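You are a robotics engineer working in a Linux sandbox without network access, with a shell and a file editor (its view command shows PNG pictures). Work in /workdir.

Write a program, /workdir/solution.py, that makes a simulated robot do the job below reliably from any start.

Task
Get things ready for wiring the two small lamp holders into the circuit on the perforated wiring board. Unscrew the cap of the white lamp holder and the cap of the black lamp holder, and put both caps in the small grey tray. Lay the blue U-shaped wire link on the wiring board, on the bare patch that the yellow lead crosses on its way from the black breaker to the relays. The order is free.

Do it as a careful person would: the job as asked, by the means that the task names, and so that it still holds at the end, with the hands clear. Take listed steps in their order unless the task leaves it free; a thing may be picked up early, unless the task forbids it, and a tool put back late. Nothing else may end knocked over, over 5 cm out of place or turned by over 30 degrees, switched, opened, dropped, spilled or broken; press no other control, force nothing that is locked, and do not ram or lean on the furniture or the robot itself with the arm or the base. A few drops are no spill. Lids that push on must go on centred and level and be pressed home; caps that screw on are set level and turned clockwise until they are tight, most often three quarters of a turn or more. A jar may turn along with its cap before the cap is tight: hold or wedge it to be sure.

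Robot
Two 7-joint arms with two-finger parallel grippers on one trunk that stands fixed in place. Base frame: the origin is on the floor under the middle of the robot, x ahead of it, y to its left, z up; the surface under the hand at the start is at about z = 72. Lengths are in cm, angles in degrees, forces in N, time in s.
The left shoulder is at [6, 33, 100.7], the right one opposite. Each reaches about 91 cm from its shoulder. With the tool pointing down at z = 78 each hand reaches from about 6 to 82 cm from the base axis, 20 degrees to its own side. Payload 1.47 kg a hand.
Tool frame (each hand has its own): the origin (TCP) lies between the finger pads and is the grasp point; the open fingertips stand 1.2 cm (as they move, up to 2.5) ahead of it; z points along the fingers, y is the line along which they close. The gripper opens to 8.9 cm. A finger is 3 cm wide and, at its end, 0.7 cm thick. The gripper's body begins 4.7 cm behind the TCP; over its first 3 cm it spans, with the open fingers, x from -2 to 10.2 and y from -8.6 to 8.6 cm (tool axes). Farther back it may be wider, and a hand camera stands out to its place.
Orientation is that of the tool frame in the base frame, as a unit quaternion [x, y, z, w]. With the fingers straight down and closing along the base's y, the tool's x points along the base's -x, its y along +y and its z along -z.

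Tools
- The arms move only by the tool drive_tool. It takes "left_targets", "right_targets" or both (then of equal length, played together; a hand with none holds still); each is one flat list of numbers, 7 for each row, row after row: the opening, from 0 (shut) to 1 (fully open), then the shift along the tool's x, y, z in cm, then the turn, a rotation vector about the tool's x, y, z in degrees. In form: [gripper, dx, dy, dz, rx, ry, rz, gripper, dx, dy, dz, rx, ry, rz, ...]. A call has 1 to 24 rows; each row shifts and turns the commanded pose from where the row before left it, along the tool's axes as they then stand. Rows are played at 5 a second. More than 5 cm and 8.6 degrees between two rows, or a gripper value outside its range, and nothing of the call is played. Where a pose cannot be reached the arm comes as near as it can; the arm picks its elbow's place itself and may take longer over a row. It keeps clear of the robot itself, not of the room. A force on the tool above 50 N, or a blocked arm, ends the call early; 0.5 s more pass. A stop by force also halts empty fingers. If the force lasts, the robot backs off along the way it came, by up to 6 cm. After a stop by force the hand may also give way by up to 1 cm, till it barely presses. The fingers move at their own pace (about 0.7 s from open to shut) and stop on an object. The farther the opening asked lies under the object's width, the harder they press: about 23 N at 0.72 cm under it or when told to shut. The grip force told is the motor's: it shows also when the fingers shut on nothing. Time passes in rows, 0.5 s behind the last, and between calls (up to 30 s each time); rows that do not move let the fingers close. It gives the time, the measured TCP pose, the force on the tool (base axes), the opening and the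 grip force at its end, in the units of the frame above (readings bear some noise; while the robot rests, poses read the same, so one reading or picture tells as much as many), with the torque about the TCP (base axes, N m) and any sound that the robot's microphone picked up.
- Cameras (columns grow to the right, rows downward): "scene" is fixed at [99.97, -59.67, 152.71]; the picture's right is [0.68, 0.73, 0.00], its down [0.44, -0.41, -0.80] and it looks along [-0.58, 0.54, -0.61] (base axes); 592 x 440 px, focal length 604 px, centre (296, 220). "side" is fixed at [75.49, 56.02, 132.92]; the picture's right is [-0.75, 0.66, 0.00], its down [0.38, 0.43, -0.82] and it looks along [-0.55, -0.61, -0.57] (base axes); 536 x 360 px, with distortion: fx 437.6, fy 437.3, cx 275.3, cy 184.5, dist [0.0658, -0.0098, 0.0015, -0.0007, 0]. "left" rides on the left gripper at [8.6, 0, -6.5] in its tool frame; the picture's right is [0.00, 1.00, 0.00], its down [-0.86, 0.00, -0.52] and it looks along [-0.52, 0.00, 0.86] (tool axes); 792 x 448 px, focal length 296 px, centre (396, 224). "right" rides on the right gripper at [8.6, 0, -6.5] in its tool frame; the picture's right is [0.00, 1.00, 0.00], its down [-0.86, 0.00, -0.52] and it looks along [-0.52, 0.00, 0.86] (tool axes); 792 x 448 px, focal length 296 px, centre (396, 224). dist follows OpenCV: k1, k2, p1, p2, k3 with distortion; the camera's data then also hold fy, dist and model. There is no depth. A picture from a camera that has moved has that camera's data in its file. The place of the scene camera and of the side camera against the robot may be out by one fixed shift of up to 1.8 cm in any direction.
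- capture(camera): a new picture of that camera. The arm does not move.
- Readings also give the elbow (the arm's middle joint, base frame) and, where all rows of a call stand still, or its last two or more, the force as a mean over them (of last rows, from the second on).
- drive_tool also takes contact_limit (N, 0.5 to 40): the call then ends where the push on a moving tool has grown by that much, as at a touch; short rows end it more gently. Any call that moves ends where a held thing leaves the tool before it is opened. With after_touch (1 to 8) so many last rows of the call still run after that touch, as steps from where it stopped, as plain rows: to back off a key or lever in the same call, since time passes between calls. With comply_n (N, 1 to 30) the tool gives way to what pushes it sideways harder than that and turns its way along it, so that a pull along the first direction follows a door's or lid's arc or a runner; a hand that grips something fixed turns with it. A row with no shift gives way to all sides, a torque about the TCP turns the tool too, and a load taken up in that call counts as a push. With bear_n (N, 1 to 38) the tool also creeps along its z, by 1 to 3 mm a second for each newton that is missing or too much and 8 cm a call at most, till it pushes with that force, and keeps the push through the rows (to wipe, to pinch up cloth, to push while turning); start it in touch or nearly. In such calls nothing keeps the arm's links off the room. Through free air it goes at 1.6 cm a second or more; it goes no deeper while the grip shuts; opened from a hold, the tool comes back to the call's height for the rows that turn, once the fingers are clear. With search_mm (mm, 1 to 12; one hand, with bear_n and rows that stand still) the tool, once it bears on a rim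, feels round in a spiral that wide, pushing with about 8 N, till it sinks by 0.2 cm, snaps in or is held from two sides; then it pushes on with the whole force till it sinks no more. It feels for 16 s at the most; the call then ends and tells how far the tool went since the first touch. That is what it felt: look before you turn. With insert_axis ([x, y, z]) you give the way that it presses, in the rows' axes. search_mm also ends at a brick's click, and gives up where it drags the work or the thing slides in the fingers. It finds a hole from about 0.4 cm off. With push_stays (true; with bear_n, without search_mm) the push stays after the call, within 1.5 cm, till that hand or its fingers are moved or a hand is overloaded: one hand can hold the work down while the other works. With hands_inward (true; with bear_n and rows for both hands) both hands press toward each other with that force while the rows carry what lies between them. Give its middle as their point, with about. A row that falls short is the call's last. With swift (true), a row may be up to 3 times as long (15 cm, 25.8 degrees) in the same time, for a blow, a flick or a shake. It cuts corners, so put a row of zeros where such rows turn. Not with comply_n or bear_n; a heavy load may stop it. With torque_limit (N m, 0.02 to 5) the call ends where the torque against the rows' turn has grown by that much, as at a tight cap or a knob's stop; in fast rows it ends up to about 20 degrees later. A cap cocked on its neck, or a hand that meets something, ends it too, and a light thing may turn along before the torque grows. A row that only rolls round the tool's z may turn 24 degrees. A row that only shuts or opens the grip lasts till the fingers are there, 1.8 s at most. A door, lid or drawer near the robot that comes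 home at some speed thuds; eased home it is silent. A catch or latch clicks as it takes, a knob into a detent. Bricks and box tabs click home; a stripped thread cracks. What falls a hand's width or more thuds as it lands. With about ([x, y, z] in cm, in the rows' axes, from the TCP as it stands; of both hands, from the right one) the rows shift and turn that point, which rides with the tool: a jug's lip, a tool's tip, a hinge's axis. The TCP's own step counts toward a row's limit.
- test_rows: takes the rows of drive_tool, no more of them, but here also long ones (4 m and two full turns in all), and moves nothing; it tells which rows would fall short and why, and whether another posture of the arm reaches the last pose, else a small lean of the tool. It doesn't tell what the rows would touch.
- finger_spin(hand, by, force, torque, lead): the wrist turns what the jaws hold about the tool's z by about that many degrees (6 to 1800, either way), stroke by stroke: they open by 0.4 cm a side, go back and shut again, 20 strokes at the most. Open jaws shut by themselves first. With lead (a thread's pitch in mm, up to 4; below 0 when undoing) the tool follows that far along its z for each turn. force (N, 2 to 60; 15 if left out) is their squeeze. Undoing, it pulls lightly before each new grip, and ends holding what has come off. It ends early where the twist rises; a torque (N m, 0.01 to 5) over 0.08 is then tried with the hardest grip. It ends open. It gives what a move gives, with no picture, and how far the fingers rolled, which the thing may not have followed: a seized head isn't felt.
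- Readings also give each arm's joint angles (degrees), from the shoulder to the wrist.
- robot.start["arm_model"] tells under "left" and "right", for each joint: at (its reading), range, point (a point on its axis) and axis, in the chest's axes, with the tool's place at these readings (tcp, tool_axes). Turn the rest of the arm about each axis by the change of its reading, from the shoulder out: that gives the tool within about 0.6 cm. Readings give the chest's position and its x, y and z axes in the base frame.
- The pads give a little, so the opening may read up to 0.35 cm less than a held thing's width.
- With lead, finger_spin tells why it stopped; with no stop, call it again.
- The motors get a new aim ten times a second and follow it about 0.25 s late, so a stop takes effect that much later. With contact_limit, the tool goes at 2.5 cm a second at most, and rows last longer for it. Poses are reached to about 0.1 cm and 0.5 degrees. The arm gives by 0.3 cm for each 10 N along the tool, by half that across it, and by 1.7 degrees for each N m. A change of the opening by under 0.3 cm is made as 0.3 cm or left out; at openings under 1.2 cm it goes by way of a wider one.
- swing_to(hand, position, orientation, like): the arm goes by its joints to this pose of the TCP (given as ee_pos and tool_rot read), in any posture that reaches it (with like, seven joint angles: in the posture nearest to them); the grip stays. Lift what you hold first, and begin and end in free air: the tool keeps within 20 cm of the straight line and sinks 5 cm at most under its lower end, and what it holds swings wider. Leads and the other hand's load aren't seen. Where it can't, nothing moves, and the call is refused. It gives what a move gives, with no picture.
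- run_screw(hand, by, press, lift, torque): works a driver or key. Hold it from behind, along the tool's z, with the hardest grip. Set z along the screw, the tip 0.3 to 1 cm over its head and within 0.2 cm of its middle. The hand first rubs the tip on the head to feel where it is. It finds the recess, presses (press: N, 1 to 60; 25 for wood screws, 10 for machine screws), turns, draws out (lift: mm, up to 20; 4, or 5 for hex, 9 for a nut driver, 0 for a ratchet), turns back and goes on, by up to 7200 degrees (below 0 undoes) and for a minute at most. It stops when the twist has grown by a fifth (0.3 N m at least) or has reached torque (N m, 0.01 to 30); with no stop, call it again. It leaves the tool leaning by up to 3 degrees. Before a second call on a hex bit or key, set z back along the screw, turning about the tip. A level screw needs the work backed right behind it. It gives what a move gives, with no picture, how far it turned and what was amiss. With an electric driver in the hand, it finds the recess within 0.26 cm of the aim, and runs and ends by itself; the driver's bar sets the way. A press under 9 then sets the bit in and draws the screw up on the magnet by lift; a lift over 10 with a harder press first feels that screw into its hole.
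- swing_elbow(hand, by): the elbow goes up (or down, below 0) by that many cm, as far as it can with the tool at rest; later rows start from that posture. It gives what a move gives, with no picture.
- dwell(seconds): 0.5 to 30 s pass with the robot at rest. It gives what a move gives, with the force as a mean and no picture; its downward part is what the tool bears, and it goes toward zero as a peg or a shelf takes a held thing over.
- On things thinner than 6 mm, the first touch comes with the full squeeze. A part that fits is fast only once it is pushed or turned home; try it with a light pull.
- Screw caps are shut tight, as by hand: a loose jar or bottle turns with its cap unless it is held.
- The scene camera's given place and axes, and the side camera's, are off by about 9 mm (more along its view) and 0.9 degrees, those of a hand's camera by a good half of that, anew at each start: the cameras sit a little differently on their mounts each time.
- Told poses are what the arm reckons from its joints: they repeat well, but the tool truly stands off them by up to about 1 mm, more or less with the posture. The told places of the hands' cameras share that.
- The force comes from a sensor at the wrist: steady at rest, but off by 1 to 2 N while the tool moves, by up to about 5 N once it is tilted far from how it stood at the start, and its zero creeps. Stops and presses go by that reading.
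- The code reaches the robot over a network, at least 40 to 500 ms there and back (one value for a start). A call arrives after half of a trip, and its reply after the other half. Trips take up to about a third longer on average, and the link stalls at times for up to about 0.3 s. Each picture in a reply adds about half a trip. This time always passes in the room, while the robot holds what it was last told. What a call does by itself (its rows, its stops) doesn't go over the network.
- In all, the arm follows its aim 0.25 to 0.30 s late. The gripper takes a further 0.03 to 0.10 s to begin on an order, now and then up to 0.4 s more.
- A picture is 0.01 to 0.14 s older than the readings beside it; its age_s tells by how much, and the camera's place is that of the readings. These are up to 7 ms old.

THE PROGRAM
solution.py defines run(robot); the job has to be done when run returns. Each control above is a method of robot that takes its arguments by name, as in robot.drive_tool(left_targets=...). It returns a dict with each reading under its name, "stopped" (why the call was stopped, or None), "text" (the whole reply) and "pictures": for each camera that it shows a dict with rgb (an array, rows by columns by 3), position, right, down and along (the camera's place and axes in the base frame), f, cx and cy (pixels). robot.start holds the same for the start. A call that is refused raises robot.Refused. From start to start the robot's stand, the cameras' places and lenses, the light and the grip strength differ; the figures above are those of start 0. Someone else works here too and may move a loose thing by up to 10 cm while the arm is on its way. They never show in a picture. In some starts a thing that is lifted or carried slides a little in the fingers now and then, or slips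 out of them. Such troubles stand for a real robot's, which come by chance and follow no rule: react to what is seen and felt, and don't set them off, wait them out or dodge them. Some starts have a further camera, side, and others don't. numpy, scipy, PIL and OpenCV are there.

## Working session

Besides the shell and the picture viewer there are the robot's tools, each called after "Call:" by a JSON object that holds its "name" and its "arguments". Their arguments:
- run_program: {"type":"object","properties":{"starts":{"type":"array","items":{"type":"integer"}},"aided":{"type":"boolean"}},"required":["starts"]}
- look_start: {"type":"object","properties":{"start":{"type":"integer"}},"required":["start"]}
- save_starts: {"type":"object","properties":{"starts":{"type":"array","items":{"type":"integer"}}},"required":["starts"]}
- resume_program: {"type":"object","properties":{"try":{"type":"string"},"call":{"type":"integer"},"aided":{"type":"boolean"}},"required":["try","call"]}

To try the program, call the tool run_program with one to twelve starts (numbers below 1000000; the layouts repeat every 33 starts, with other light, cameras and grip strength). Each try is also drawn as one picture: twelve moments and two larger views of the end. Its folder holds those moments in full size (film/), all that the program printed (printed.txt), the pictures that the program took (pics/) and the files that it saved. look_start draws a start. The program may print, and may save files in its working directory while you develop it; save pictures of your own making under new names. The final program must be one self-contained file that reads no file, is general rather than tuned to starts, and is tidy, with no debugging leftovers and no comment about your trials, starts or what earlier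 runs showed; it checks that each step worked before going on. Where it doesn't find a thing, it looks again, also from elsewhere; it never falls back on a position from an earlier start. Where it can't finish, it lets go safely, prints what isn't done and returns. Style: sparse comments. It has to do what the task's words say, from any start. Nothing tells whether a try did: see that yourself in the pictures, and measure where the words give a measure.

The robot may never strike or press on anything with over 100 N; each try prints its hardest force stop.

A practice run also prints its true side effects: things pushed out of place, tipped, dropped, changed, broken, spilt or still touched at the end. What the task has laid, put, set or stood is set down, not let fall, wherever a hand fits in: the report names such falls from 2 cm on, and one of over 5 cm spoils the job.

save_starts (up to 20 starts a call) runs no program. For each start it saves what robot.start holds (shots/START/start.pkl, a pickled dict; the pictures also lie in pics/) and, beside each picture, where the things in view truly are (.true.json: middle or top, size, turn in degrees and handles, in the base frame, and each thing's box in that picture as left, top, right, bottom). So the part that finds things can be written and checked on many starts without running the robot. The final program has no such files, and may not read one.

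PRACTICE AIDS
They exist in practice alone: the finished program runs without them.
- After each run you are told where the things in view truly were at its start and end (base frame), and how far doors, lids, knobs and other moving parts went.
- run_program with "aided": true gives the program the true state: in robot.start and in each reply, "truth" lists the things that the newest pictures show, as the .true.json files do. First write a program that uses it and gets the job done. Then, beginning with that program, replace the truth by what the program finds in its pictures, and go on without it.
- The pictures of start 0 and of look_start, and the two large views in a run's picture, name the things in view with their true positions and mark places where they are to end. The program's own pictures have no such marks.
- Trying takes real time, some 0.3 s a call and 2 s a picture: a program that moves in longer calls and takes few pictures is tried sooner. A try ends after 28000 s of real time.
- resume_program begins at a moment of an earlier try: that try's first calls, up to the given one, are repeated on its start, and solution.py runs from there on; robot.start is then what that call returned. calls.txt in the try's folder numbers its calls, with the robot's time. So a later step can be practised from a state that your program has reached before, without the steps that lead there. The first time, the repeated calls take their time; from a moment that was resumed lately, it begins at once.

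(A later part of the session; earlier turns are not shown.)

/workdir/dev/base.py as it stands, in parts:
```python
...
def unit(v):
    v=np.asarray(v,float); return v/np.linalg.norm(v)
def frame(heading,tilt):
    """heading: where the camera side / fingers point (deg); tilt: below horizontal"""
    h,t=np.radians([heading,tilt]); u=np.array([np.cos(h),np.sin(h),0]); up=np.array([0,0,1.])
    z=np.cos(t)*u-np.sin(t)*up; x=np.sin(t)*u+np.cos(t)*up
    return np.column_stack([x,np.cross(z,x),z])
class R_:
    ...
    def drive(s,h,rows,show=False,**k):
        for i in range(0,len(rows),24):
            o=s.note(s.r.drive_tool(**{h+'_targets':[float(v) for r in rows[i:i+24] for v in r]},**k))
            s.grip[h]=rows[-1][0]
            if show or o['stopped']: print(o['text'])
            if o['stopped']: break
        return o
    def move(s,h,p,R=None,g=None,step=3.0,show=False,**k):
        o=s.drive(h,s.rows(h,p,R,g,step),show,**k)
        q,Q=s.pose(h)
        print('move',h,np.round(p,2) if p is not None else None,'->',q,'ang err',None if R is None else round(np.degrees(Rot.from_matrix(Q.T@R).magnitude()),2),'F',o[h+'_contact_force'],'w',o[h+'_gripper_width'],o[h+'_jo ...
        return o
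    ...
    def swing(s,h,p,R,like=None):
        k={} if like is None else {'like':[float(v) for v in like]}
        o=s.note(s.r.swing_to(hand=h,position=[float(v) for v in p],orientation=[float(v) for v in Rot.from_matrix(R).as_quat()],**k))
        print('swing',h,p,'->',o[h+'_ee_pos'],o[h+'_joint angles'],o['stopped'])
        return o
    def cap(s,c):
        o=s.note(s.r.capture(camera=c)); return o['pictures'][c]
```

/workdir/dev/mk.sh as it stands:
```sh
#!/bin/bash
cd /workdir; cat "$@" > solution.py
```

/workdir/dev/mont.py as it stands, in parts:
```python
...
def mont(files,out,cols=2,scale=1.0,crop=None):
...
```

View /workdir/viz/a.png

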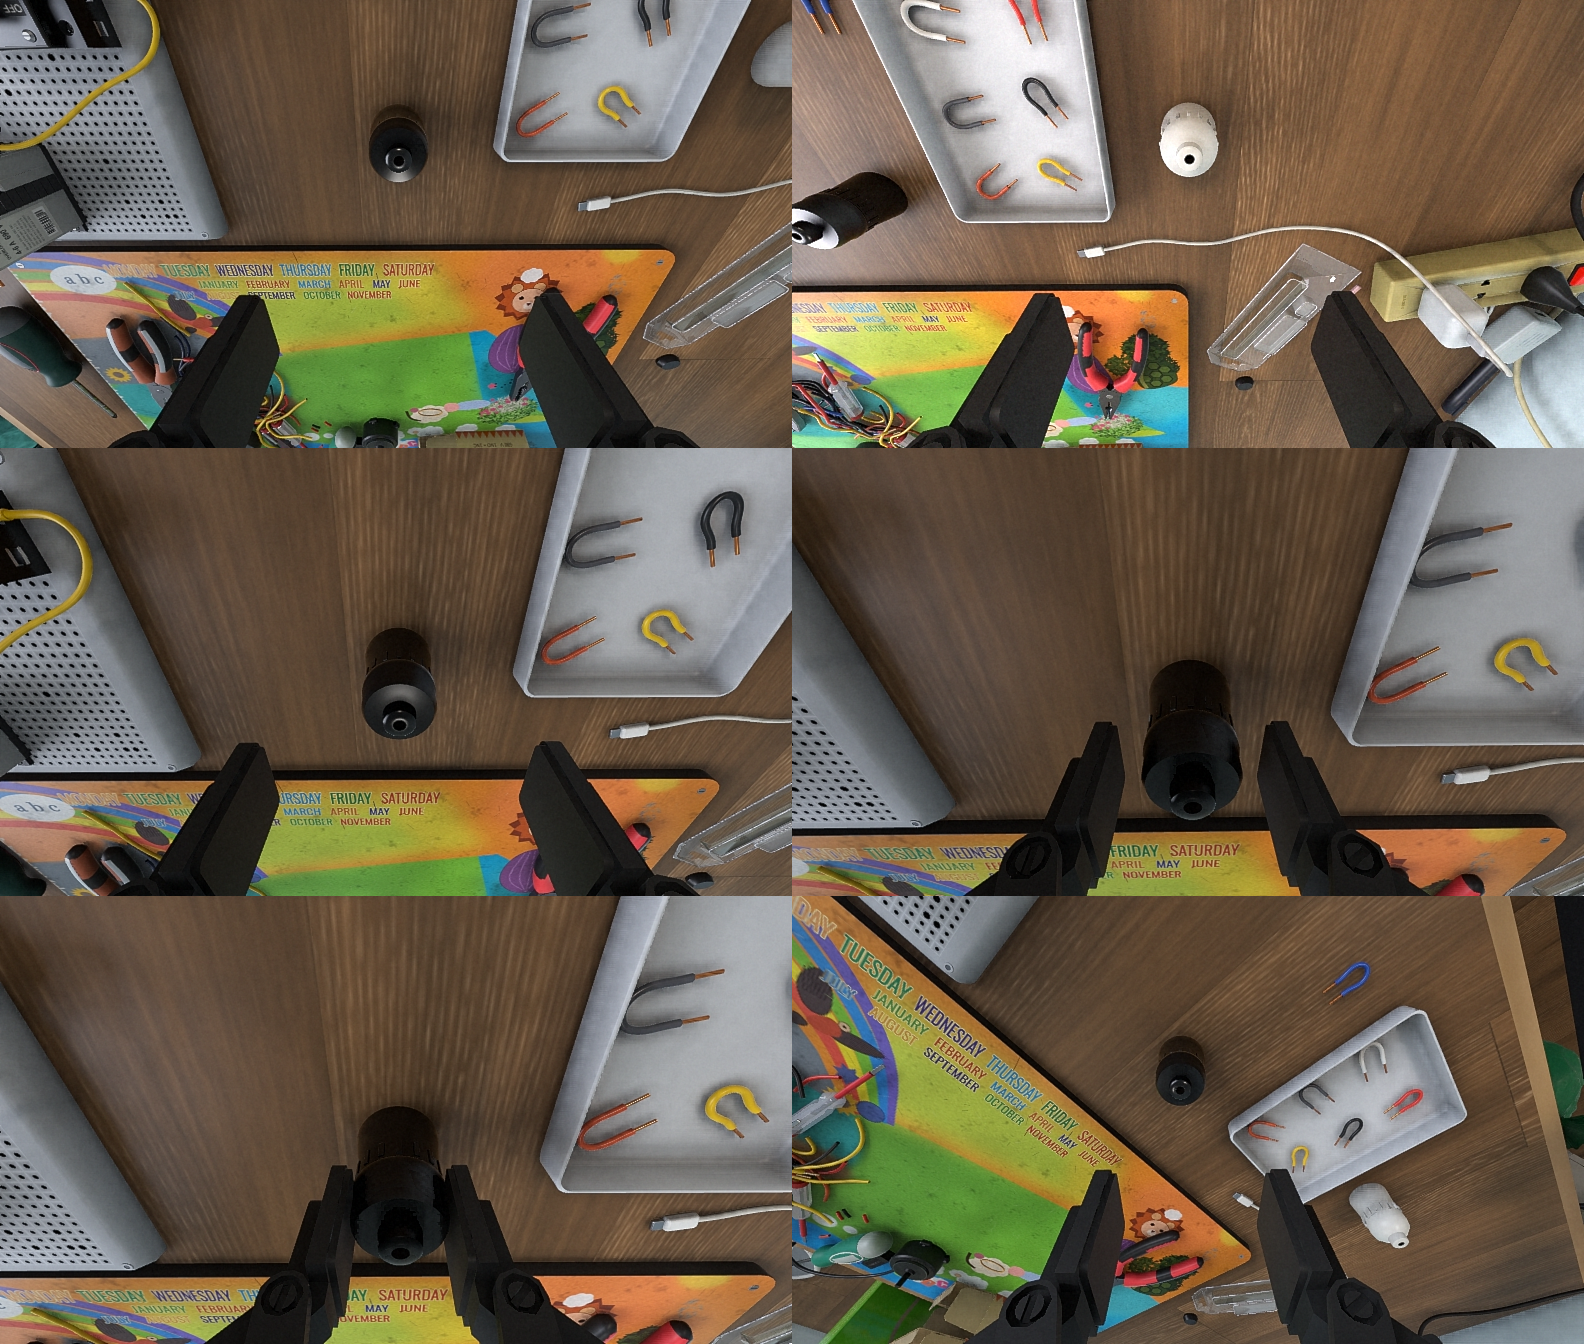

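View /workdir/viz/b.png

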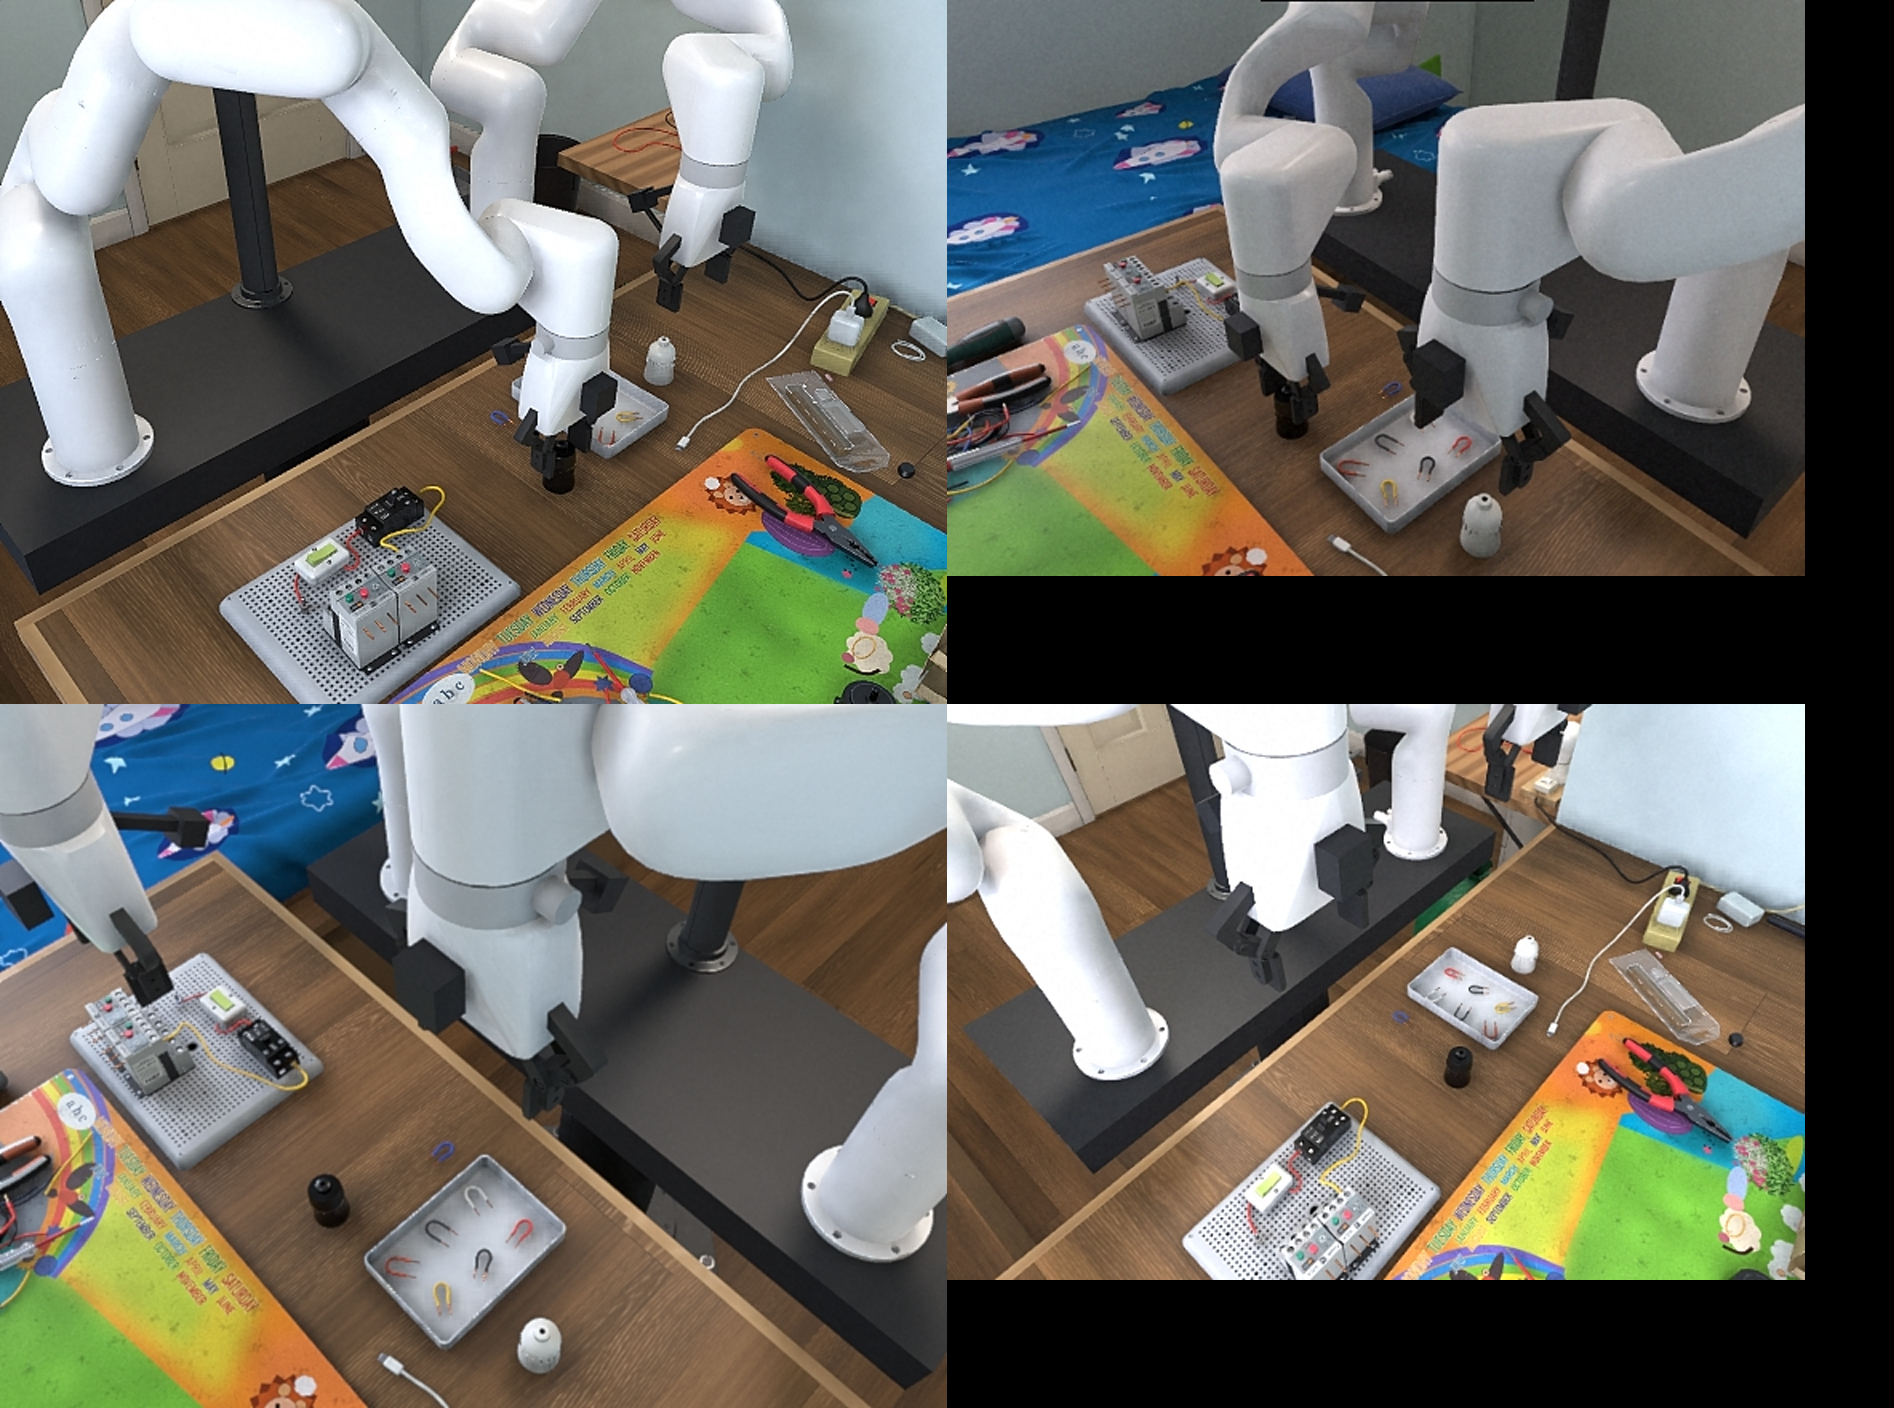

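```bash
cd /workdir; cat > dev/e2.py <<'E'
def lookR(along,up=(0,0,1)):
    # tool orientation so that the camera looks along 'along'
    a=unit(along); rt=unit(np.cross(a,up)); dn=np.cross(a,rt)
    C=np.column_stack([rt,dn,a]); Ct=np.column_stack([[0,1,0],unit([-0.857,0,-0.516]),unit([-0.516,0,0.857])])
    return C@Ct.T
def run(robot):
    r=R_(robot)
    D=frame(180,90)
    r.move('left',[45,22,98],D)
    R=lookR([0,1,0])
    cam=np.array([45,-6,106.])
    r.swing('right',cam-R@np.array([8.6,0,-6.5]),R)
    r.cap('right')
    r.move('left',None,D,g=0.4)
    r.cap('right')
    r.move('left',None,frame(270,90))
    r.cap('right')
    r.move('left',None,None,g=0)
    r.cap('right')
    r.move('left',None,None,g=1)
    r.cap('right')
E
dev/mk.sh dev/base.py dev/e2.py
```

```text
(no output)
```

Call:
{"name": "run_program", "arguments": {"starts": [0]}}

```text
start 0: the program crashed; ended at 2 s after 2 calls; force stops 0; side effects: none; picture: runs/004_start0/film.png
truly, at the start (base frame, cm): blue wire link middle [32.3, 8.0, 72.1], turned 0.0 degrees; free corner of the practice board top [46.5, -15.0, 73.6], turned -90.0 degrees; white lamp holder middle [40.0, 30.0, 73.7], turned -90.0 degrees; black lamp holder middle [45.0, 5.0, 73.7], turned -90.0 degrees; first relay dial cover middle [49.3, -20.3, 81.4], turned to -0.0 degrees (shut 0.0, open 110.0); first relay current dial middle [49.5, -20.4, 81.1], turned to 0.0 degrees (shut 0.0, open 126.0); first relay test button middle [49.5, -21.7, 81.4], slid to -0.0 (shut 0.0, open 0.2); first relay reset button middle [48.9, -22.9, 81.2], slid to -0.0 (shut 0.0, open 0.2); feed lead relay end middle [47.0, -20.0, 79.6], turned -3.0 degrees; second relay dial cover middle [49.1, -25.0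, 81.4], turned to -0.0 degrees (shut 0.0, open 110.0); second relay current dial middle [49.2, -25.1, 81.1], turned to 63.0 degrees (shut 0.0, open 126.0); second relay test button middle [49.3, -26.4, 81.4], slid to -0.0 (shut 0.0, open 0.2); second relay reset button middle [48.6, -27.6, 81.2], slid to -0.0 (shut 0.0, open 0.2); yellow feed lead middle [42.0, -13.7, 77.0]; breaker lever middle [38.1, -14.4, 76.9], turned to -22.0 degrees (shut -22.0, open 22.0); white holder cap middle [40.0, 30.0, 76.8], turned -90.0 degrees
truly, at the end (base frame, cm): blue wire link middle [32.3, 8.0, 72.1], turned 0.0 degrees; free corner of the practice board top [46.5, -15.0, 73.6], turned -90.0 degrees; white lamp holder middle [40.0, 30.0, 73.7], turned -90.0 degrees; black lamp holder middle [45.0, 5.0, 73.7], turned -90.0 degrees; first relay dial cover middle [49.3, -20.3, 81.4], turned to -0.0 degrees (shut 0.0, open 110.0); first relay current dial middle [49.5, -20.4, 81.1], turned to 0.0 degrees (shut 0.0, open 126.0); first relay test button middle [49.5, -21.7, 81.4], slid to -0.0 (shut 0.0, open 0.2); white holder cap middle [40.0, 30.0, 76.8], turned -90.0 degrees; first relay reset button middle [48.9, -22.9, 81.2], slid to -0.0 (shut 0.0, open 0.2); feed lead relay end middle [47.0, -20.0, 79.6], turned -3.0 degrees; second relay dial cover middle [49.1, -25.0, 81.4], turned to -0.0 degrees (shut 0.0, open 110.0); second relay current dial middle [49.2, -25.1, 81.1], turned to 63.0 degrees (shut 0.0, open 126.0); second relay test button middle [49.3, -26.4, 81.4], slid to -0.0 (shut 0.0, open 0.2); narrow yellow wire link middle [43.1, 20.0, 72.5], turned 56.0 degrees; second relay reset button middle [48.6, -27.6, 81.2], slid to -0.0 (shut 0.0, open 0.2);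 yellow feed lead middle [42.0, -13.7, 77.0]
truly, parts that move: first relay dial cover turns from 0 (shut) to 110 (open) degrees: -0 at the start, -0 to -0 on the way, -0 at the end; first relay current dial turns from 0 (shut) to 126 (open) degrees: 0 at the start, 0 to 0 on the way, 0 at the end; first relay test button slides from 0 (shut) to 2 (open) mm: -0 at the start, -0 to -0 on the way, -0 at the end; first relay reset button slides from 0 (shut) to 2 (open) mm: -0 at the start, -0 to -0 on the way, -0 at the end; second relay dial cover turns from 0 (shut) to 110 (open) degrees: -0 at the start, -0 to -0 on the way, -0 at the end; second relay current dial turns from 0 (shut) to 126 (open) degrees: 63 at the start, 63 to 63 on the way, 63 at the end; second relay test button slides from 0 (shut) to 2 (open) mm: -0 at the start, -0 to -0 on the way, -0 at the end; second relay reset button slides from 0 (shut) to 2 (open) mm: -0 at the start, -0 to -0 on the way, -0 at the end
move left [45 22 98] -> [44.98 22.05 97.99] ang err 0.2 F [-0.2, 0.3, 0.1] w 8.87 [96.8, -41.0, -65.7, 125.6, -37.8, 77.5, -132.5] []
Traceback (most recent call last):
  File "solution.py", line 67, in run
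    r.swing('right',cam-R@np.array([8.6,0,-6.5]),R)
    ~~~~~~~^^^^^^^^^^^^^^^^^^^^^^^^^^^^^^^^^^^^^^^^
  File "solution.py", line 51, in swing
    o=s.note(s.r.swing_to(hand=h,position=[float(v) for v in p],orientation=[float(v) for v in Rot.from_matrix(R).as_quat()],**k))
             ~~~~~~~~~~~~^^^^^^^^^^^^^^^^^^^^^^^^^^^^^^^^^^^^^^^^^^^^^^^^^^^^^^^^^^^^^^^^^^^^^^^^^^^^^^^^^^^^^^^^^^^^^^^^^^^^^^^^
Refused: it found no way there; nothing moved
```

```bash
cd /workdir; cat > dev/kin.py <<'E'
class Arm:
    def __init__(s,start,h):
        m=start['arm_model'][h]; C=np.array(start['chest axes']).T; c=np.array(start['chest position'])
        s.at=np.array(m['at']); s.lo,s.hi=np.array(m['range']).T
        s.pt=np.array(m['point'])@C.T+c; s.ax=np.array([unit(a) for a in m['axis']])@C.T
        s.tcp=C@np.array(m['tcp'])+c; s.R=C@np.array(m['tool_axes']).T
    def fk(s,q):
        R=np.eye(3);t=np.zeros(3);P=[];A=[]
        Rs=Rot.from_rotvec(s.ax*np.radians(q-s.at)[:,None]).as_matrix()
        for i in range(7):
            P.append(R@s.pt[i]+t);A.append(R@s.ax[i])
            t=t+R@(s.pt[i]-Rs[i]@s.pt[i]);R=R@Rs[i]
        return R@s.tcp+t,R@s.R,np.array(P),np.array(A)
    def ik(s,p,R,q0,it=80):
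        q=np.array(q0,float)
        for _ in range(it):
            t,Q,P,A=s.fk(q)
            e=np.r_[(p-t)/30,Rot.from_matrix(R@Q.T).as_rotvec()]
            if np.linalg.norm(e)<1e-3: return q
            J=np.vstack([np.cross(A,t-P).T/30,A.T])
            d=J.T@np.linalg.solve(J@J.T+0.003*np.eye(6),e)
            q=np.clip(q+np.degrees(d*min(1,0.4/np.abs(d).max())),s.lo+2,s.hi-2)
        return None
E
cat > dev/t1.py <<'E'
exec(open('dev/base.py').read());exec(open('dev/kin.py').read())
import pickle
d=pickle.load(open('shots/0/start.pkl','rb'))
A={h:Arm(d,h) for h in('left','right')}
np.set_printoptions(precision=2,suppress=True)
print(A['right'].fk(np.array([20.0, 31.0, 26.1, 110.3, -19.8, 42.9, -172.4])))
print(A['right'].fk(np.zeros(7)))
print(A['left'].fk(np.zeros(7)))
E
python3 dev/t1.py
```

```text
(array([45.1 ,  4.85, 78.68]), array([[-0.64, -0.76,  0.01],
       [-0.76,  0.64, -0.  ],
       [-0.  , -0.  , -1.  ]]), array([[  5.98, -32.98, 100.71],
       [  5.98, -32.98, 100.71],
       [ 20.17, -27.82, 125.83],
       [ 23.18, -24.27, 123.4 ],
       [ 40.89,  -1.53, 103.34],
       [ 40.89,  -1.53, 103.34],
       [ 45.03,   4.87,  93.66]]), array([[ 0.  ,  0.  ,  1.  ],
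       [-0.34,  0.94,  0.  ],
       [ 0.48,  0.18,  0.86],
       [-0.66,  0.72,  0.23],
       [ 0.37,  0.57, -0.73],
       [-0.84,  0.54, -0.  ],
       [ 0.01, -0.  , -1.  ]]))
(array([ -4.12, -32.99, 188.94]), array([[-1.,  0., -0.],
       [-0., -1., -0.],
       [-0., -0.,  1.]]), array([[  5.98, -32.98, 100.71],
       [  5.98, -32.98, 100.71],
       [  5.99, -32.98, 130.01],
       [ 11.24, -32.98, 130.01],
       [  3.49, -32.99, 164.26],
       [  3.49, -32.99, 164.26],
       [ -4.11, -32.99, 173.96]]), array([[ 0.,  0.,  1.],
       [ 0.,  1.,  0.],
       [-0., -0.,  1.],
       [ 0.,  1., -0.],
       [-0., -0.,  1.],
       [ 0.,  1., -0.],
       [-0., -0.,  1.]]))
(array([ -4.1 ,  33.02, 188.95]), array([[-1., -0.,  0.],
       [ 0., -1., -0.],
       [ 0., -0.,  1.]]), array([[  6.  ,  33.02, 100.71],
       [  6.  ,  33.02, 100.71],
       [  5.99,  33.02, 130.01],
       [ 11.25,  33.02, 130.01],
       [  3.5 ,  33.02, 164.27],
       [  3.5 ,  33.02, 164.27],
       [ -4.1 ,  33.02, 173.97]]), array([[ 0.,  0., -1.],
       [ 0.,  1.,  0.],
       [ 0.,  0., -1.],
       [ 0.,  1.,  0.],
       [-0.,  0., -1.],
       [ 0.,  1.,  0.],
       [-0.,  0., -1.]]))
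```

```bash
cd /workdir; cat > dev/e2.py <<'E'
def run(robot):
    r=R_(robot)
    D=frame(180,90)
    r.move('left',[45,22,98],D)
    R=Rot.from_euler('xz',[75,31],degrees=True).as_matrix()@D
    cam=np.array([45,-4,108.])
    r.move('right',cam-R@np.array([8.6,0,-6.5]),R)
    r.cap('right')
    r.move('left',None,D,g=0.4)
    r.cap('right')
    r.move('left',None,frame(270,90))
    r.cap('right')
    r.move('left',None,None,g=0)
    r.cap('right')
    r.move('left',None,None,g=1)
    r.cap('right')
    for p in ([45,22,98],):
        pass
E
dev/mk.sh dev/base.py dev/e2.py
```

```text
(no output)
```

Call:
{"name": "run_program", "arguments": {"starts": [0], "aided": true}}

```text
start 0: the program ran to its end; ended at 14 s after 11 calls; force stops 0; side effects: none; picture: runs/005_start0/film.png
truly, at the start (base frame, cm): blue wire link middle [32.3, 8.0, 72.1], turned 0.0 degrees; free corner of the practice board top [46.5, -15.0, 73.6], turned -90.0 degrees; white lamp holder middle [40.0, 30.0, 73.7], turned -90.0 degrees; black lamp holder middle [45.0, 5.0, 73.7], turned -90.0 degrees; first relay dial cover middle [49.3, -20.3, 81.4], turned to -0.0 degrees (shut 0.0, open 110.0); first relay current dial middle [49.5, -20.4, 81.1], turned to 0.0 degrees (shut 0.0, open 126.0); first relay test button middle [49.5, -21.7, 81.4], slid to -0.0 (shut 0.0, open 0.2); first relay reset button middle [48.9, -22.9, 81.2], slid to -0.0 (shut 0.0, open 0.2); feed lead relay end middle [47.0, -20.0, 79.6], turned -3.0 degrees; second relay dial cover middle [49.1, -25.0, 81.4], turned to -0.0 degrees (shut 0.0, open 110.0); second relay current dial middle [49.2, -25.1, 81.1], turned to 63.0 degrees (shut 0.0, open 126.0); second relay test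 button middle [49.3, -26.4, 81.4], slid to -0.0 (shut 0.0, open 0.2); second relay reset button middle [48.6, -27.6, 81.2], slid to -0.0 (shut 0.0, open 0.2); yellow feed lead middle [42.0, -13.7, 77.0]; breaker lever middle [38.1, -14.4, 76.9], turned to -22.0 degrees (shut -22.0, open 22.0); white holder cap middle [40.0, 30.0, 76.8], turned -90.0 degrees
truly, at the end (base frame, cm): blue wire link middle [32.3, 8.0, 72.1], turned 0.0 degrees; free corner of the practice board top [46.5, -15.0, 73.6], turned -90.0 degrees; white lamp holder middle [40.0, 30.0, 73.7], turned -90.0 degrees; black lamp holder middle [45.0, 5.0, 73.7], turned -90.0 degrees; white holder cap middle [40.0, 30.0, 76.8], turned -90.0 degrees; narrow yellow wire link middle [43.1, 20.0, 72.5], turned 56.0 degrees; charging cable plug middle [50.8, 21.1, 72.3], turned -78.0 degrees; wide orange wire link middle [43.9, 14.9, 72.5], turned 125.0 degrees; narrow black wire link middle [38.0, 20.2, 72.5], turned 33.0 degrees; grey link tray middle [38.0, 18.0, 73.1], turned 0.0 degrees; wide grey wire link middle [38.6, 14.8, 72.5], turned 102.0 degrees; black holder cap middle [45.0, 5.0, 76.8], turned -90.0 degrees; narrow red wire link middle [32.9, 20.5, 72.5], turned 10.0 degrees; wide white wire link middle [33.4, 14.8, 72.5], turned 79.0 degrees; white charging cable middle [50.1, 39.9, 74.9]; long-nose pliers middle [68.0, 19.8, 73.7], turned -8.0 degrees
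truly, parts that move: first relay dial cover turns from 0 (shut) to 110 (open) degrees: -0 at the start, -0 to -0 on the way, -0 at the end; first relay current dial turns from 0 (shut) to 126 (open) degrees: 0 at the start, 0 to 0 on the way, 0 at the end; first relay test button slides from 0 (shut) to 2 (open) mm: -0 at the start, -0 to -0 on the way, -0 at the end; first relay reset button slides from 0 (shut) to 2 (open) mm: -0 at the start, -0 to -0 on the way, -0 at the end; second relay dial cover turns from 0 (shut) to 110 (open) degrees: -0 at the start, -0 to -0 on the way, -0 at the end; second relay current dial turns from 0 (shut) to 126 (open) degrees: 63 at the start, 63 to 63 on the way, 63 at the end; second relay test button slides from 0 (shut) to 2 (open) mm: -0 at the start, -0 to -0 on the way, -0 at the end; second relay reset button slides from 0 (shut) to 2 (open) mm: -0 at the start, -0 to -0 on the way, -0 at the end
move left [45 22 98] -> [44.98 22.05 97.99] ang err 0.2 F [-0.2, 0.3, 0.1] w 8.87 [96.8, -41.0, -65.7, 125.6, -37.8, 77.5, -132.5] []
move right [ 49.14   5.81 106.32] -> [ 49.12   5.83 106.32] ang err 0.14 F [-0.4, 0.0, 0.0] w 8.87 [144.5, -68.7, -91.2, 95.8, 5.8, 61.6, -175.4] []
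move left None -> [44.98 22.05 97.99] ang err 0.0 F [-0.1, 0.2, -0.1] w 3.6 [96.7, -41.2, -65.6, 125.7, -37.9, 77.4, -132.6] []
move left None -> [44.98 22.06 98.02] ang err 0.3 F [0.2, 0.1, 0.0] w 3.6 [78.5, -24.6, -55.6, 127.6, -21.7, 68.2, -55.9] []
move left None -> [44.96 22.05 98.01] ang err None F [-0.1, 0.2, 0.0] w 0.0 [78.6, -24.6, -55.6, 127.6, -21.7, 68.2, -56.0] []
move left None -> [44.96 22.05 98.01] ang err None F [-0.1, 0.1, 0.0] w 8.84 [78.6, -24.6, -55.6, 127.6, -21.7, 68.2, -56.0] []
```

```bash
cd /workdir; ls runs/005_start0/pics; cat > dev/t2.py <<'E'
exec(open('dev/base.py').read())
import json,glob,sys
sys.path.insert(0,'dev');from mont import mont
def load(f):
    c=json.load(open(f[:-4]+'.json'));c={k:np.array(v) if isinstance(v,list) else v for k,v in c.items()};c['bgr']=cv2.imread(f);return c
def proj(c,P):
    d=np.asarray(P)-c['position'];z=d@c['along'];return np.stack([c['cx']+c['f']*(d@c['right'])/z,c['cy']+c['f']*(d@c['down'])/z],-1)
fs=sorted(glob.glob('runs/005_start0/pics/*right.png'))[1:]
ims=[]
for f,(R,a) in zip(fs,[(frame(180,90),0),(frame(180,90),0),(frame(270,90),1),(frame(270,90),1),(frame(270,90),1)]):
    c=load(f);S=25
    u,v=np.meshgrid(np.arange(-13*S,13*S)/S,np.arange(-22*S,4*S)/S)
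    P=np.array([44.98,22.05,98])+u[...,None]*R[:,a]+v[...,None]*R[:,2]
    m=proj(c,P).astype(np.float32)-0.5
    im=cv2.remap(c['bgr'],m[...,0],m[...,1],cv2.INTER_CUBIC)
    im=(255*(im/255.)**0.6).astype(np.uint8)
    for k in range(-12,13,2):
        cv2.line(im,((k+13)*S,0),((k+13)*S,26*S),(0,0,255) if k else (0,255,0),1);cv2.putText(im,str(k),((k+13)*S,12),0,0.45,(255,0,0))
    for k in range(-20,4,2):
        cv2.line(im,(0,(k+22)*S),(26*S,(k+22)*S),(0,0,255) if k else (0,255,0),1);cv2.putText(im,str(k),(0,(k+22)*S),0,0.45,(255,0,0))
    ims.append(im)
mont(ims+[fs[0]],'viz/a.png',3,1)
E
python3 dev/t2.py
```

```text
000_left.json
000_left.png
000_right.json
000_right.png
000_scene.json
000_scene.png
000_side.json
000_side.png
003_right.json
003_right.png
006_right.json
006_right.png
008_right.json
008_right.png
011_right.json
011_right.png
013_right.json
013_right.png
```

View /workdir/viz/a.png

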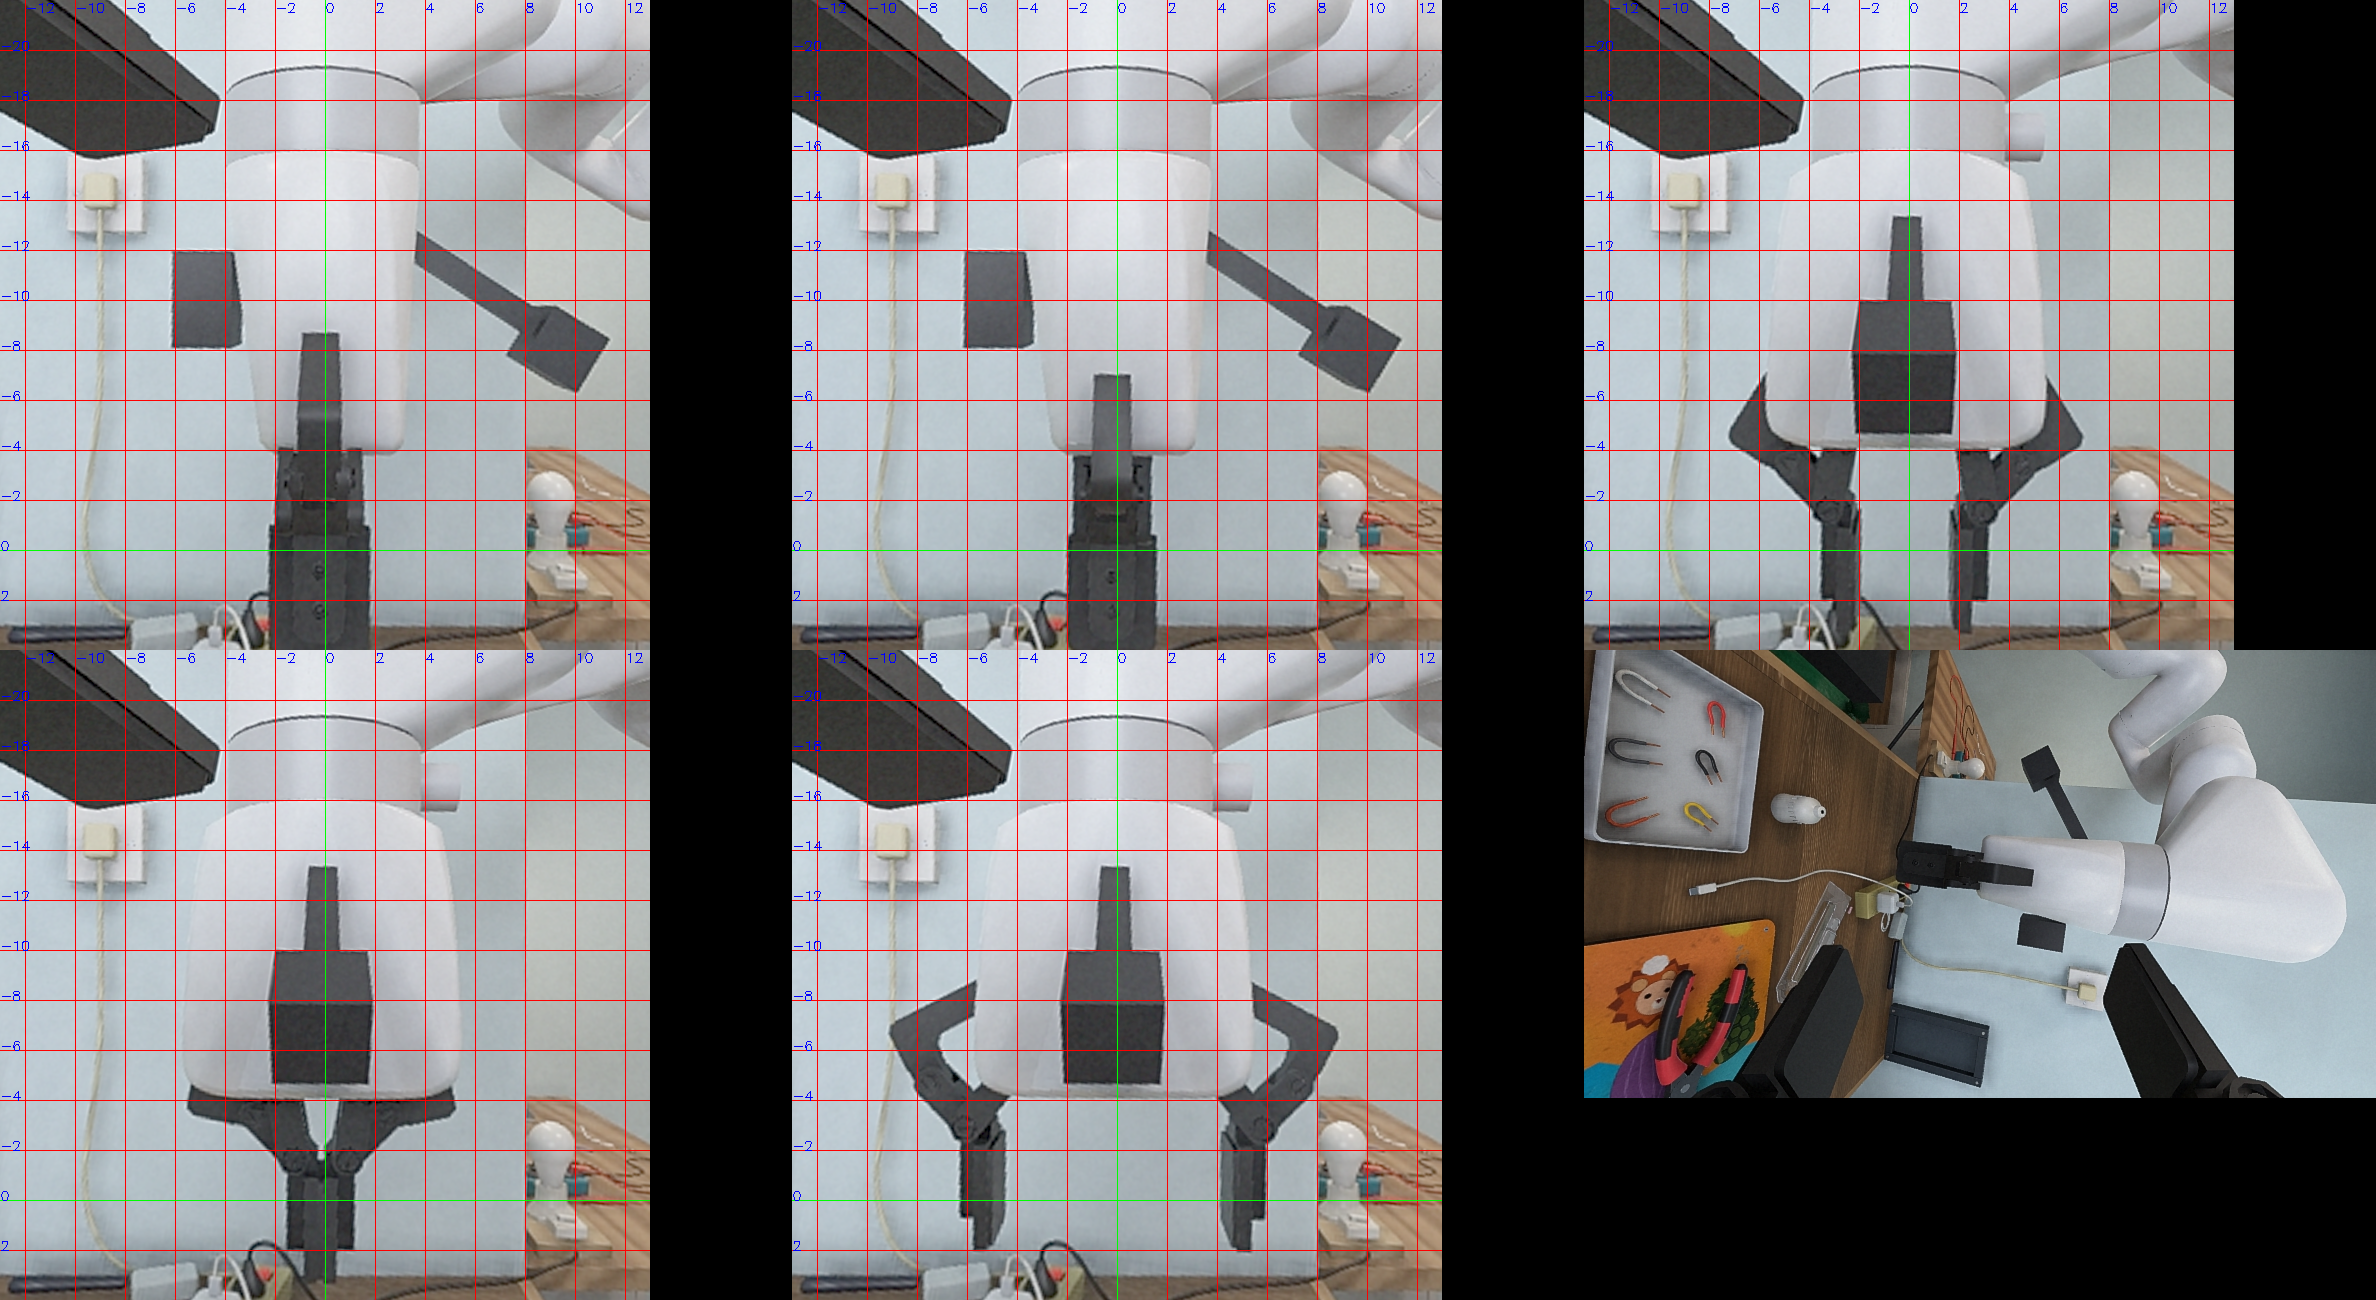

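```bash
cd /workdir; cat > dev/e3.py <<'E'
def run(robot):
    r=R_(robot)
    B=np.array(r.T['black lamp holder']['centre'])
    D=frame(180,90)
    def st(tag):
        r.cap('right');o=r.last
        b,c=r.T['black lamp holder'],r.T.get('black holder cap')
        print(tag,'body',b['centre'],b['yaw'],b['tilt'],'cap',c['centre'],c['yaw'],'tcp',o['right_ee_pos'],'F',o['right_contact_force'],'T',o['right_wrist_torque'],'w',o['right_gripper_width'],o['right_grip_force'],o['stopped'])
    r.move('left',[40,35,100],D)
    r.move('right',[B[0],B[1],88],frame(120,90))
    r.move('right',[B[0],B[1],78.3],None,g=0.6)
    st('open')
    for n in (5,10,20,30):
        r.move('right',None,None,g=0.0)
        st('shut')
        o=r.drive('right',[[0,0,0,0,0,0,0]]*6,bear_n=n)
        st(f'bear {n}')
        for k in range(3):
            o=r.drive('right',[[0,0,0,0,0,0,-2]]*5,bear_n=n,push_stays=True)
            st(f'turn {n}')
        r.move('right',None,None,g=0.6)
        r.move('right',[B[0],B[1],78.3],frame(120,90),g=0.6)
        st('open')
E
dev/mk.sh dev/base.py dev/e3.py
```

```text
(no output)
```

Call:
{"name": "run_program", "arguments": {"starts": [0], "aided": true}}

```text
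start 0: the program ran to its end; ended at 60 s after 56 calls; force stops 0; side effects: none; picture: runs/006_start0/film.png
truly, at the start (base frame, cm): blue wire link middle [32.3, 8.0, 72.1], turned 0.0 degrees; free corner of the practice board top [46.5, -15.0, 73.6], turned -90.0 degrees; white lamp holder middle [40.0, 30.0, 73.7], turned -90.0 degrees; black lamp holder middle [45.0, 5.0, 73.7], turned -90.0 degrees; first relay dial cover middle [49.3, -20.3, 81.4], turned to -0.0 degrees (shut 0.0, open 110.0); first relay current dial middle [49.5, -20.4, 81.1], turned to 0.0 degrees (shut 0.0, open 126.0); first relay test button middle [49.5, -21.7, 81.4], slid to -0.0 (shut 0.0, open 0.2); first relay reset button middle [48.9, -22.9, 81.2], slid to -0.0 (shut 0.0, open 0.2); feed lead relay end middle [47.0, -20.0, 79.6], turned -3.0 degrees; second relay dial cover middle [49.1, -25.0, 81.4], turned to -0.0 degrees (shut 0.0, open 110.0); second relay current dial middle [49.2, -25.1, 81.1], turned to 63.0 degrees (shut 0.0, open 126.0); second relay test button middle [49.3, -26.4, 81.4], slid to -0.0 (shut 0.0, open 0.2); second relay reset button middle [48.6, -27.6, 81.2], slid to -0.0 (shut 0.0, open 0.2); yellow feed lead middle [42.0, -13.7, 77.0]; breaker lever middle [38.1, -14.4, 76.9], turned to -22.0 degrees (shut -22.0, open 22.0); white holder cap middle [40.0, 30.0, 76.8], turned -90.0 degrees
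truly, at the end (base frame, cm): blue wire link middle [32.3, 8.0, 72.1], turned 0.0 degrees; free corner of the practice board top [46.5, -15.0, 73.6], turned -90.0 degrees; white lamp holder middle [40.0, 30.0, 73.7], turned -90.0 degrees; black lamp holder middle [45.2, 5.2, 73.7], turned 6.0 degrees; black holder cap middle [45.2, 5.2, 76.9], turned 43.0 degrees; wide orange wire link middle [43.9, 14.9, 72.5], turned 125.0 degrees; wide grey wire link middle [38.6, 14.8, 72.5], turned 102.0 degrees; grey link tray middle [38.0, 18.0, 73.1], turned 0.0 degrees; narrow yellow wire link middle [43.1, 20.0, 72.5], turned 56.0 degrees; wide white wire link middle [33.4, 14.8, 72.5], turned 79.0 degrees; narrow black wire link middle [38.0, 20.2, 72.5], turned 33.0 degrees; feed lead breaker end middle [37.2, -11.0, 74.5], turned -89.0 degrees; charging cable plug middle [50.8, 21.1, 72.3], turned -78.0 degrees; yellow feed lead middle [42.0, -13.7, 77.0]; breaker lever middle [38.1, -14.4, 76.9], turned to -22.0 degrees (shut -22.0, open 22.0); narrow red wire link middle [32.9, 20.5, 72.5], turned 10.0 degrees
truly, parts that move: first relay dial cover turns from 0 (shut) to 110 (open) degrees: -0 at the start, -0 to -0 on the way, -0 at the end; first relay current dial turns from 0 (shut) to 126 (open) degrees: 0 at the start, 0 to 0 on the way, 0 at the end; first relay test button slides from 0 (shut) to 2 (open) mm: -0 at the start, -0 to -0 on the way, -0 at the end; first relay reset button slides from 0 (shut) to 2 (open) mm: -0 at the start, -0 to -0 on the way, -0 at the end; second relay dial cover turns from 0 (shut) to 110 (open) degrees: -0 at the start, -0 to -0 on the way, -0 at the end; second relay current dial turns from 0 (shut) to 126 (open)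 degrees: 63 at the start, 63 to 63 on the way, 63 at the end; second relay test button slides from 0 (shut) to 2 (open) mm: -0 at the start, -0 to -0 on the way, -0 at the end; second relay reset button slides from 0 (shut) to 2 (open) mm: -0 at the start, -0 to -0 on the way, -0 at the end
w 3.45 [63.6, 30.5, -21.0, 110.2, 15.7, 42.1, -86.4] []
shut body [45.1, 5.0, 73.8] -29.0 2 cap [45.0, 4.9, 76.9] -29.0 tcp [45.08, 4.96, 78.36] F [-0.1, -0.3, 2.0] T [-0.02, 0.04, 0.0] w 3.45 23.0 None
bear 20 body [45.1, 5.1, 73.7] -28.0 0 cap [45.1, 5.1, 76.8] -28.0 tcp [45.21, 5.15, 78.23] F [-4.9, -4.8, 19.6] T [-0.16, 0.19, -0.03] w 3.39 23.4 None
turn 20 body [45.2, 5.1, 73.7] -26.0 0 cap [45.2, 5.1, 76.8] -18.0 tcp [45.24, 5.15, 78.21] F [-5.0, -5.3, 19.6] T [-0.12, 0.13, -0.04] w 3.39 23.0 None
turn 20 body [45.2, 5.1, 73.7] -26.0 0 cap [45.2, 5.1, 76.8] -7.0 tcp [45.25, 5.16, 78.21] F [-2.9, -4.3, 18.2] T [-0.11, 0.12, -0.04] w 3.39 23.0 None
turn 20 body [45.2, 5.1, 73.7] -26.0 0 cap [45.2, 5.1, 76.9] 3.0 tcp [45.26, 5.17, 78.2] F [-2.8, -3.9, 17.2] T [-0.09, 0.06, -0.02] w 3.39 22.6 None
move right None -> [44.98  5.03 77.  ] ang err None F [0.1, 0.0, -0.3] w 5.37 [56.9, 31.0, -13.4, 110.6, 10.5, 39.5, -112.5] []
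move right [45.   5.  78.3] -> [44.99  5.   78.38] ang err 0.19 F [0.4, -0.4, -0.1] w 5.37 [61.4, 29.9, -18.4, 110.5, 13.7, 41.6, -85.1] []
open body [45.2, 5.1, 73.7] -26.0 0 cap [45.2, 5.1, 76.9] 4.0 tcp [44.99, 5.0, 78.38] F [0.4, -0.4, -0.1] T [0.05, 0.05, 0.01] w 5.37 0.0 None
move right None -> [45.    4.98 78.34] ang err None F [0.1, -0.2, 0.0] w 3.48 [61.3, 30.0, -18.3, 110.5, 13.6, 41.6, -85.2] []
shut body [45.0, 5.0, 73.8] -25.0 3 cap [44.9, 5.0, 76.9] 4.0 tcp [45.0, 4.98, 78.34] F [0.1, -0.2, 0.0] T [0.02, 0.02, 0.0] w 3.48 22.6 None
bear 30 body [45.4, 5.2, 73.7] -24.0 0 cap [45.4, 5.2, 76.9] 12.0 tcp [45.43, 5.27, 77.54] F [-3.9, -3.9, 23.6] T [-0.14, 0.18, 0.0] w 3.36 22.6 None
turn 30 body [45.6, 5.4, 73.7] -15.0 0 cap [45.6, 5.4, 76.9] 22.0 tcp [45.63, 5.43, 77.0] F [-2.6, -2.9, 27.0] T [-0.17, 0.22, -0.12] w 3.36 23.2 None
turn 30 body [45.7, 5.6, 73.7] -5.0 0 cap [45.7, 5.6, 76.9] 32.0 tcp [45.67, 5.63, 76.99] F [-1.5, -0.6, 28.6] T [-0.16, 0.31, -0.14] w 3.36 23.0 None
turn 30 body [45.6, 5.7, 73.7] 5.0 0 cap [45.6, 5.7, 76.9] 42.0 tcp [45.59, 5.77, 77.01] F [-1.8, 1.6, 29.3] T [-0.26, 0.32, -0.12] w 3.36 22.4 None
move right None -> [45.05  4.98 74.9 ] ang err None F [0.3, -0.4, -0.3] w 5.37 [53.3, 33.1, -9.5, 110.9, 9.0, 36.4, -112.2] []
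move right [45.   5.  78.3] -> [45.06  4.97 78.36] ang err 0.1 F [0.2, -0.4, -0.2] w 5.37 [58.7, 29.6, -15.6, 110.4, 11.6, 41.5, -83.6] []
open body [45.2, 5.2, 73.7] 6.0 0 cap [45.2, 5.2, 76.9] 43.0 tcp [45.06, 4.97, 78.36] F [0.2, -0.4, -0.2] T [0.06, 0.03, 0.0] w 5.37 0.0 None
```

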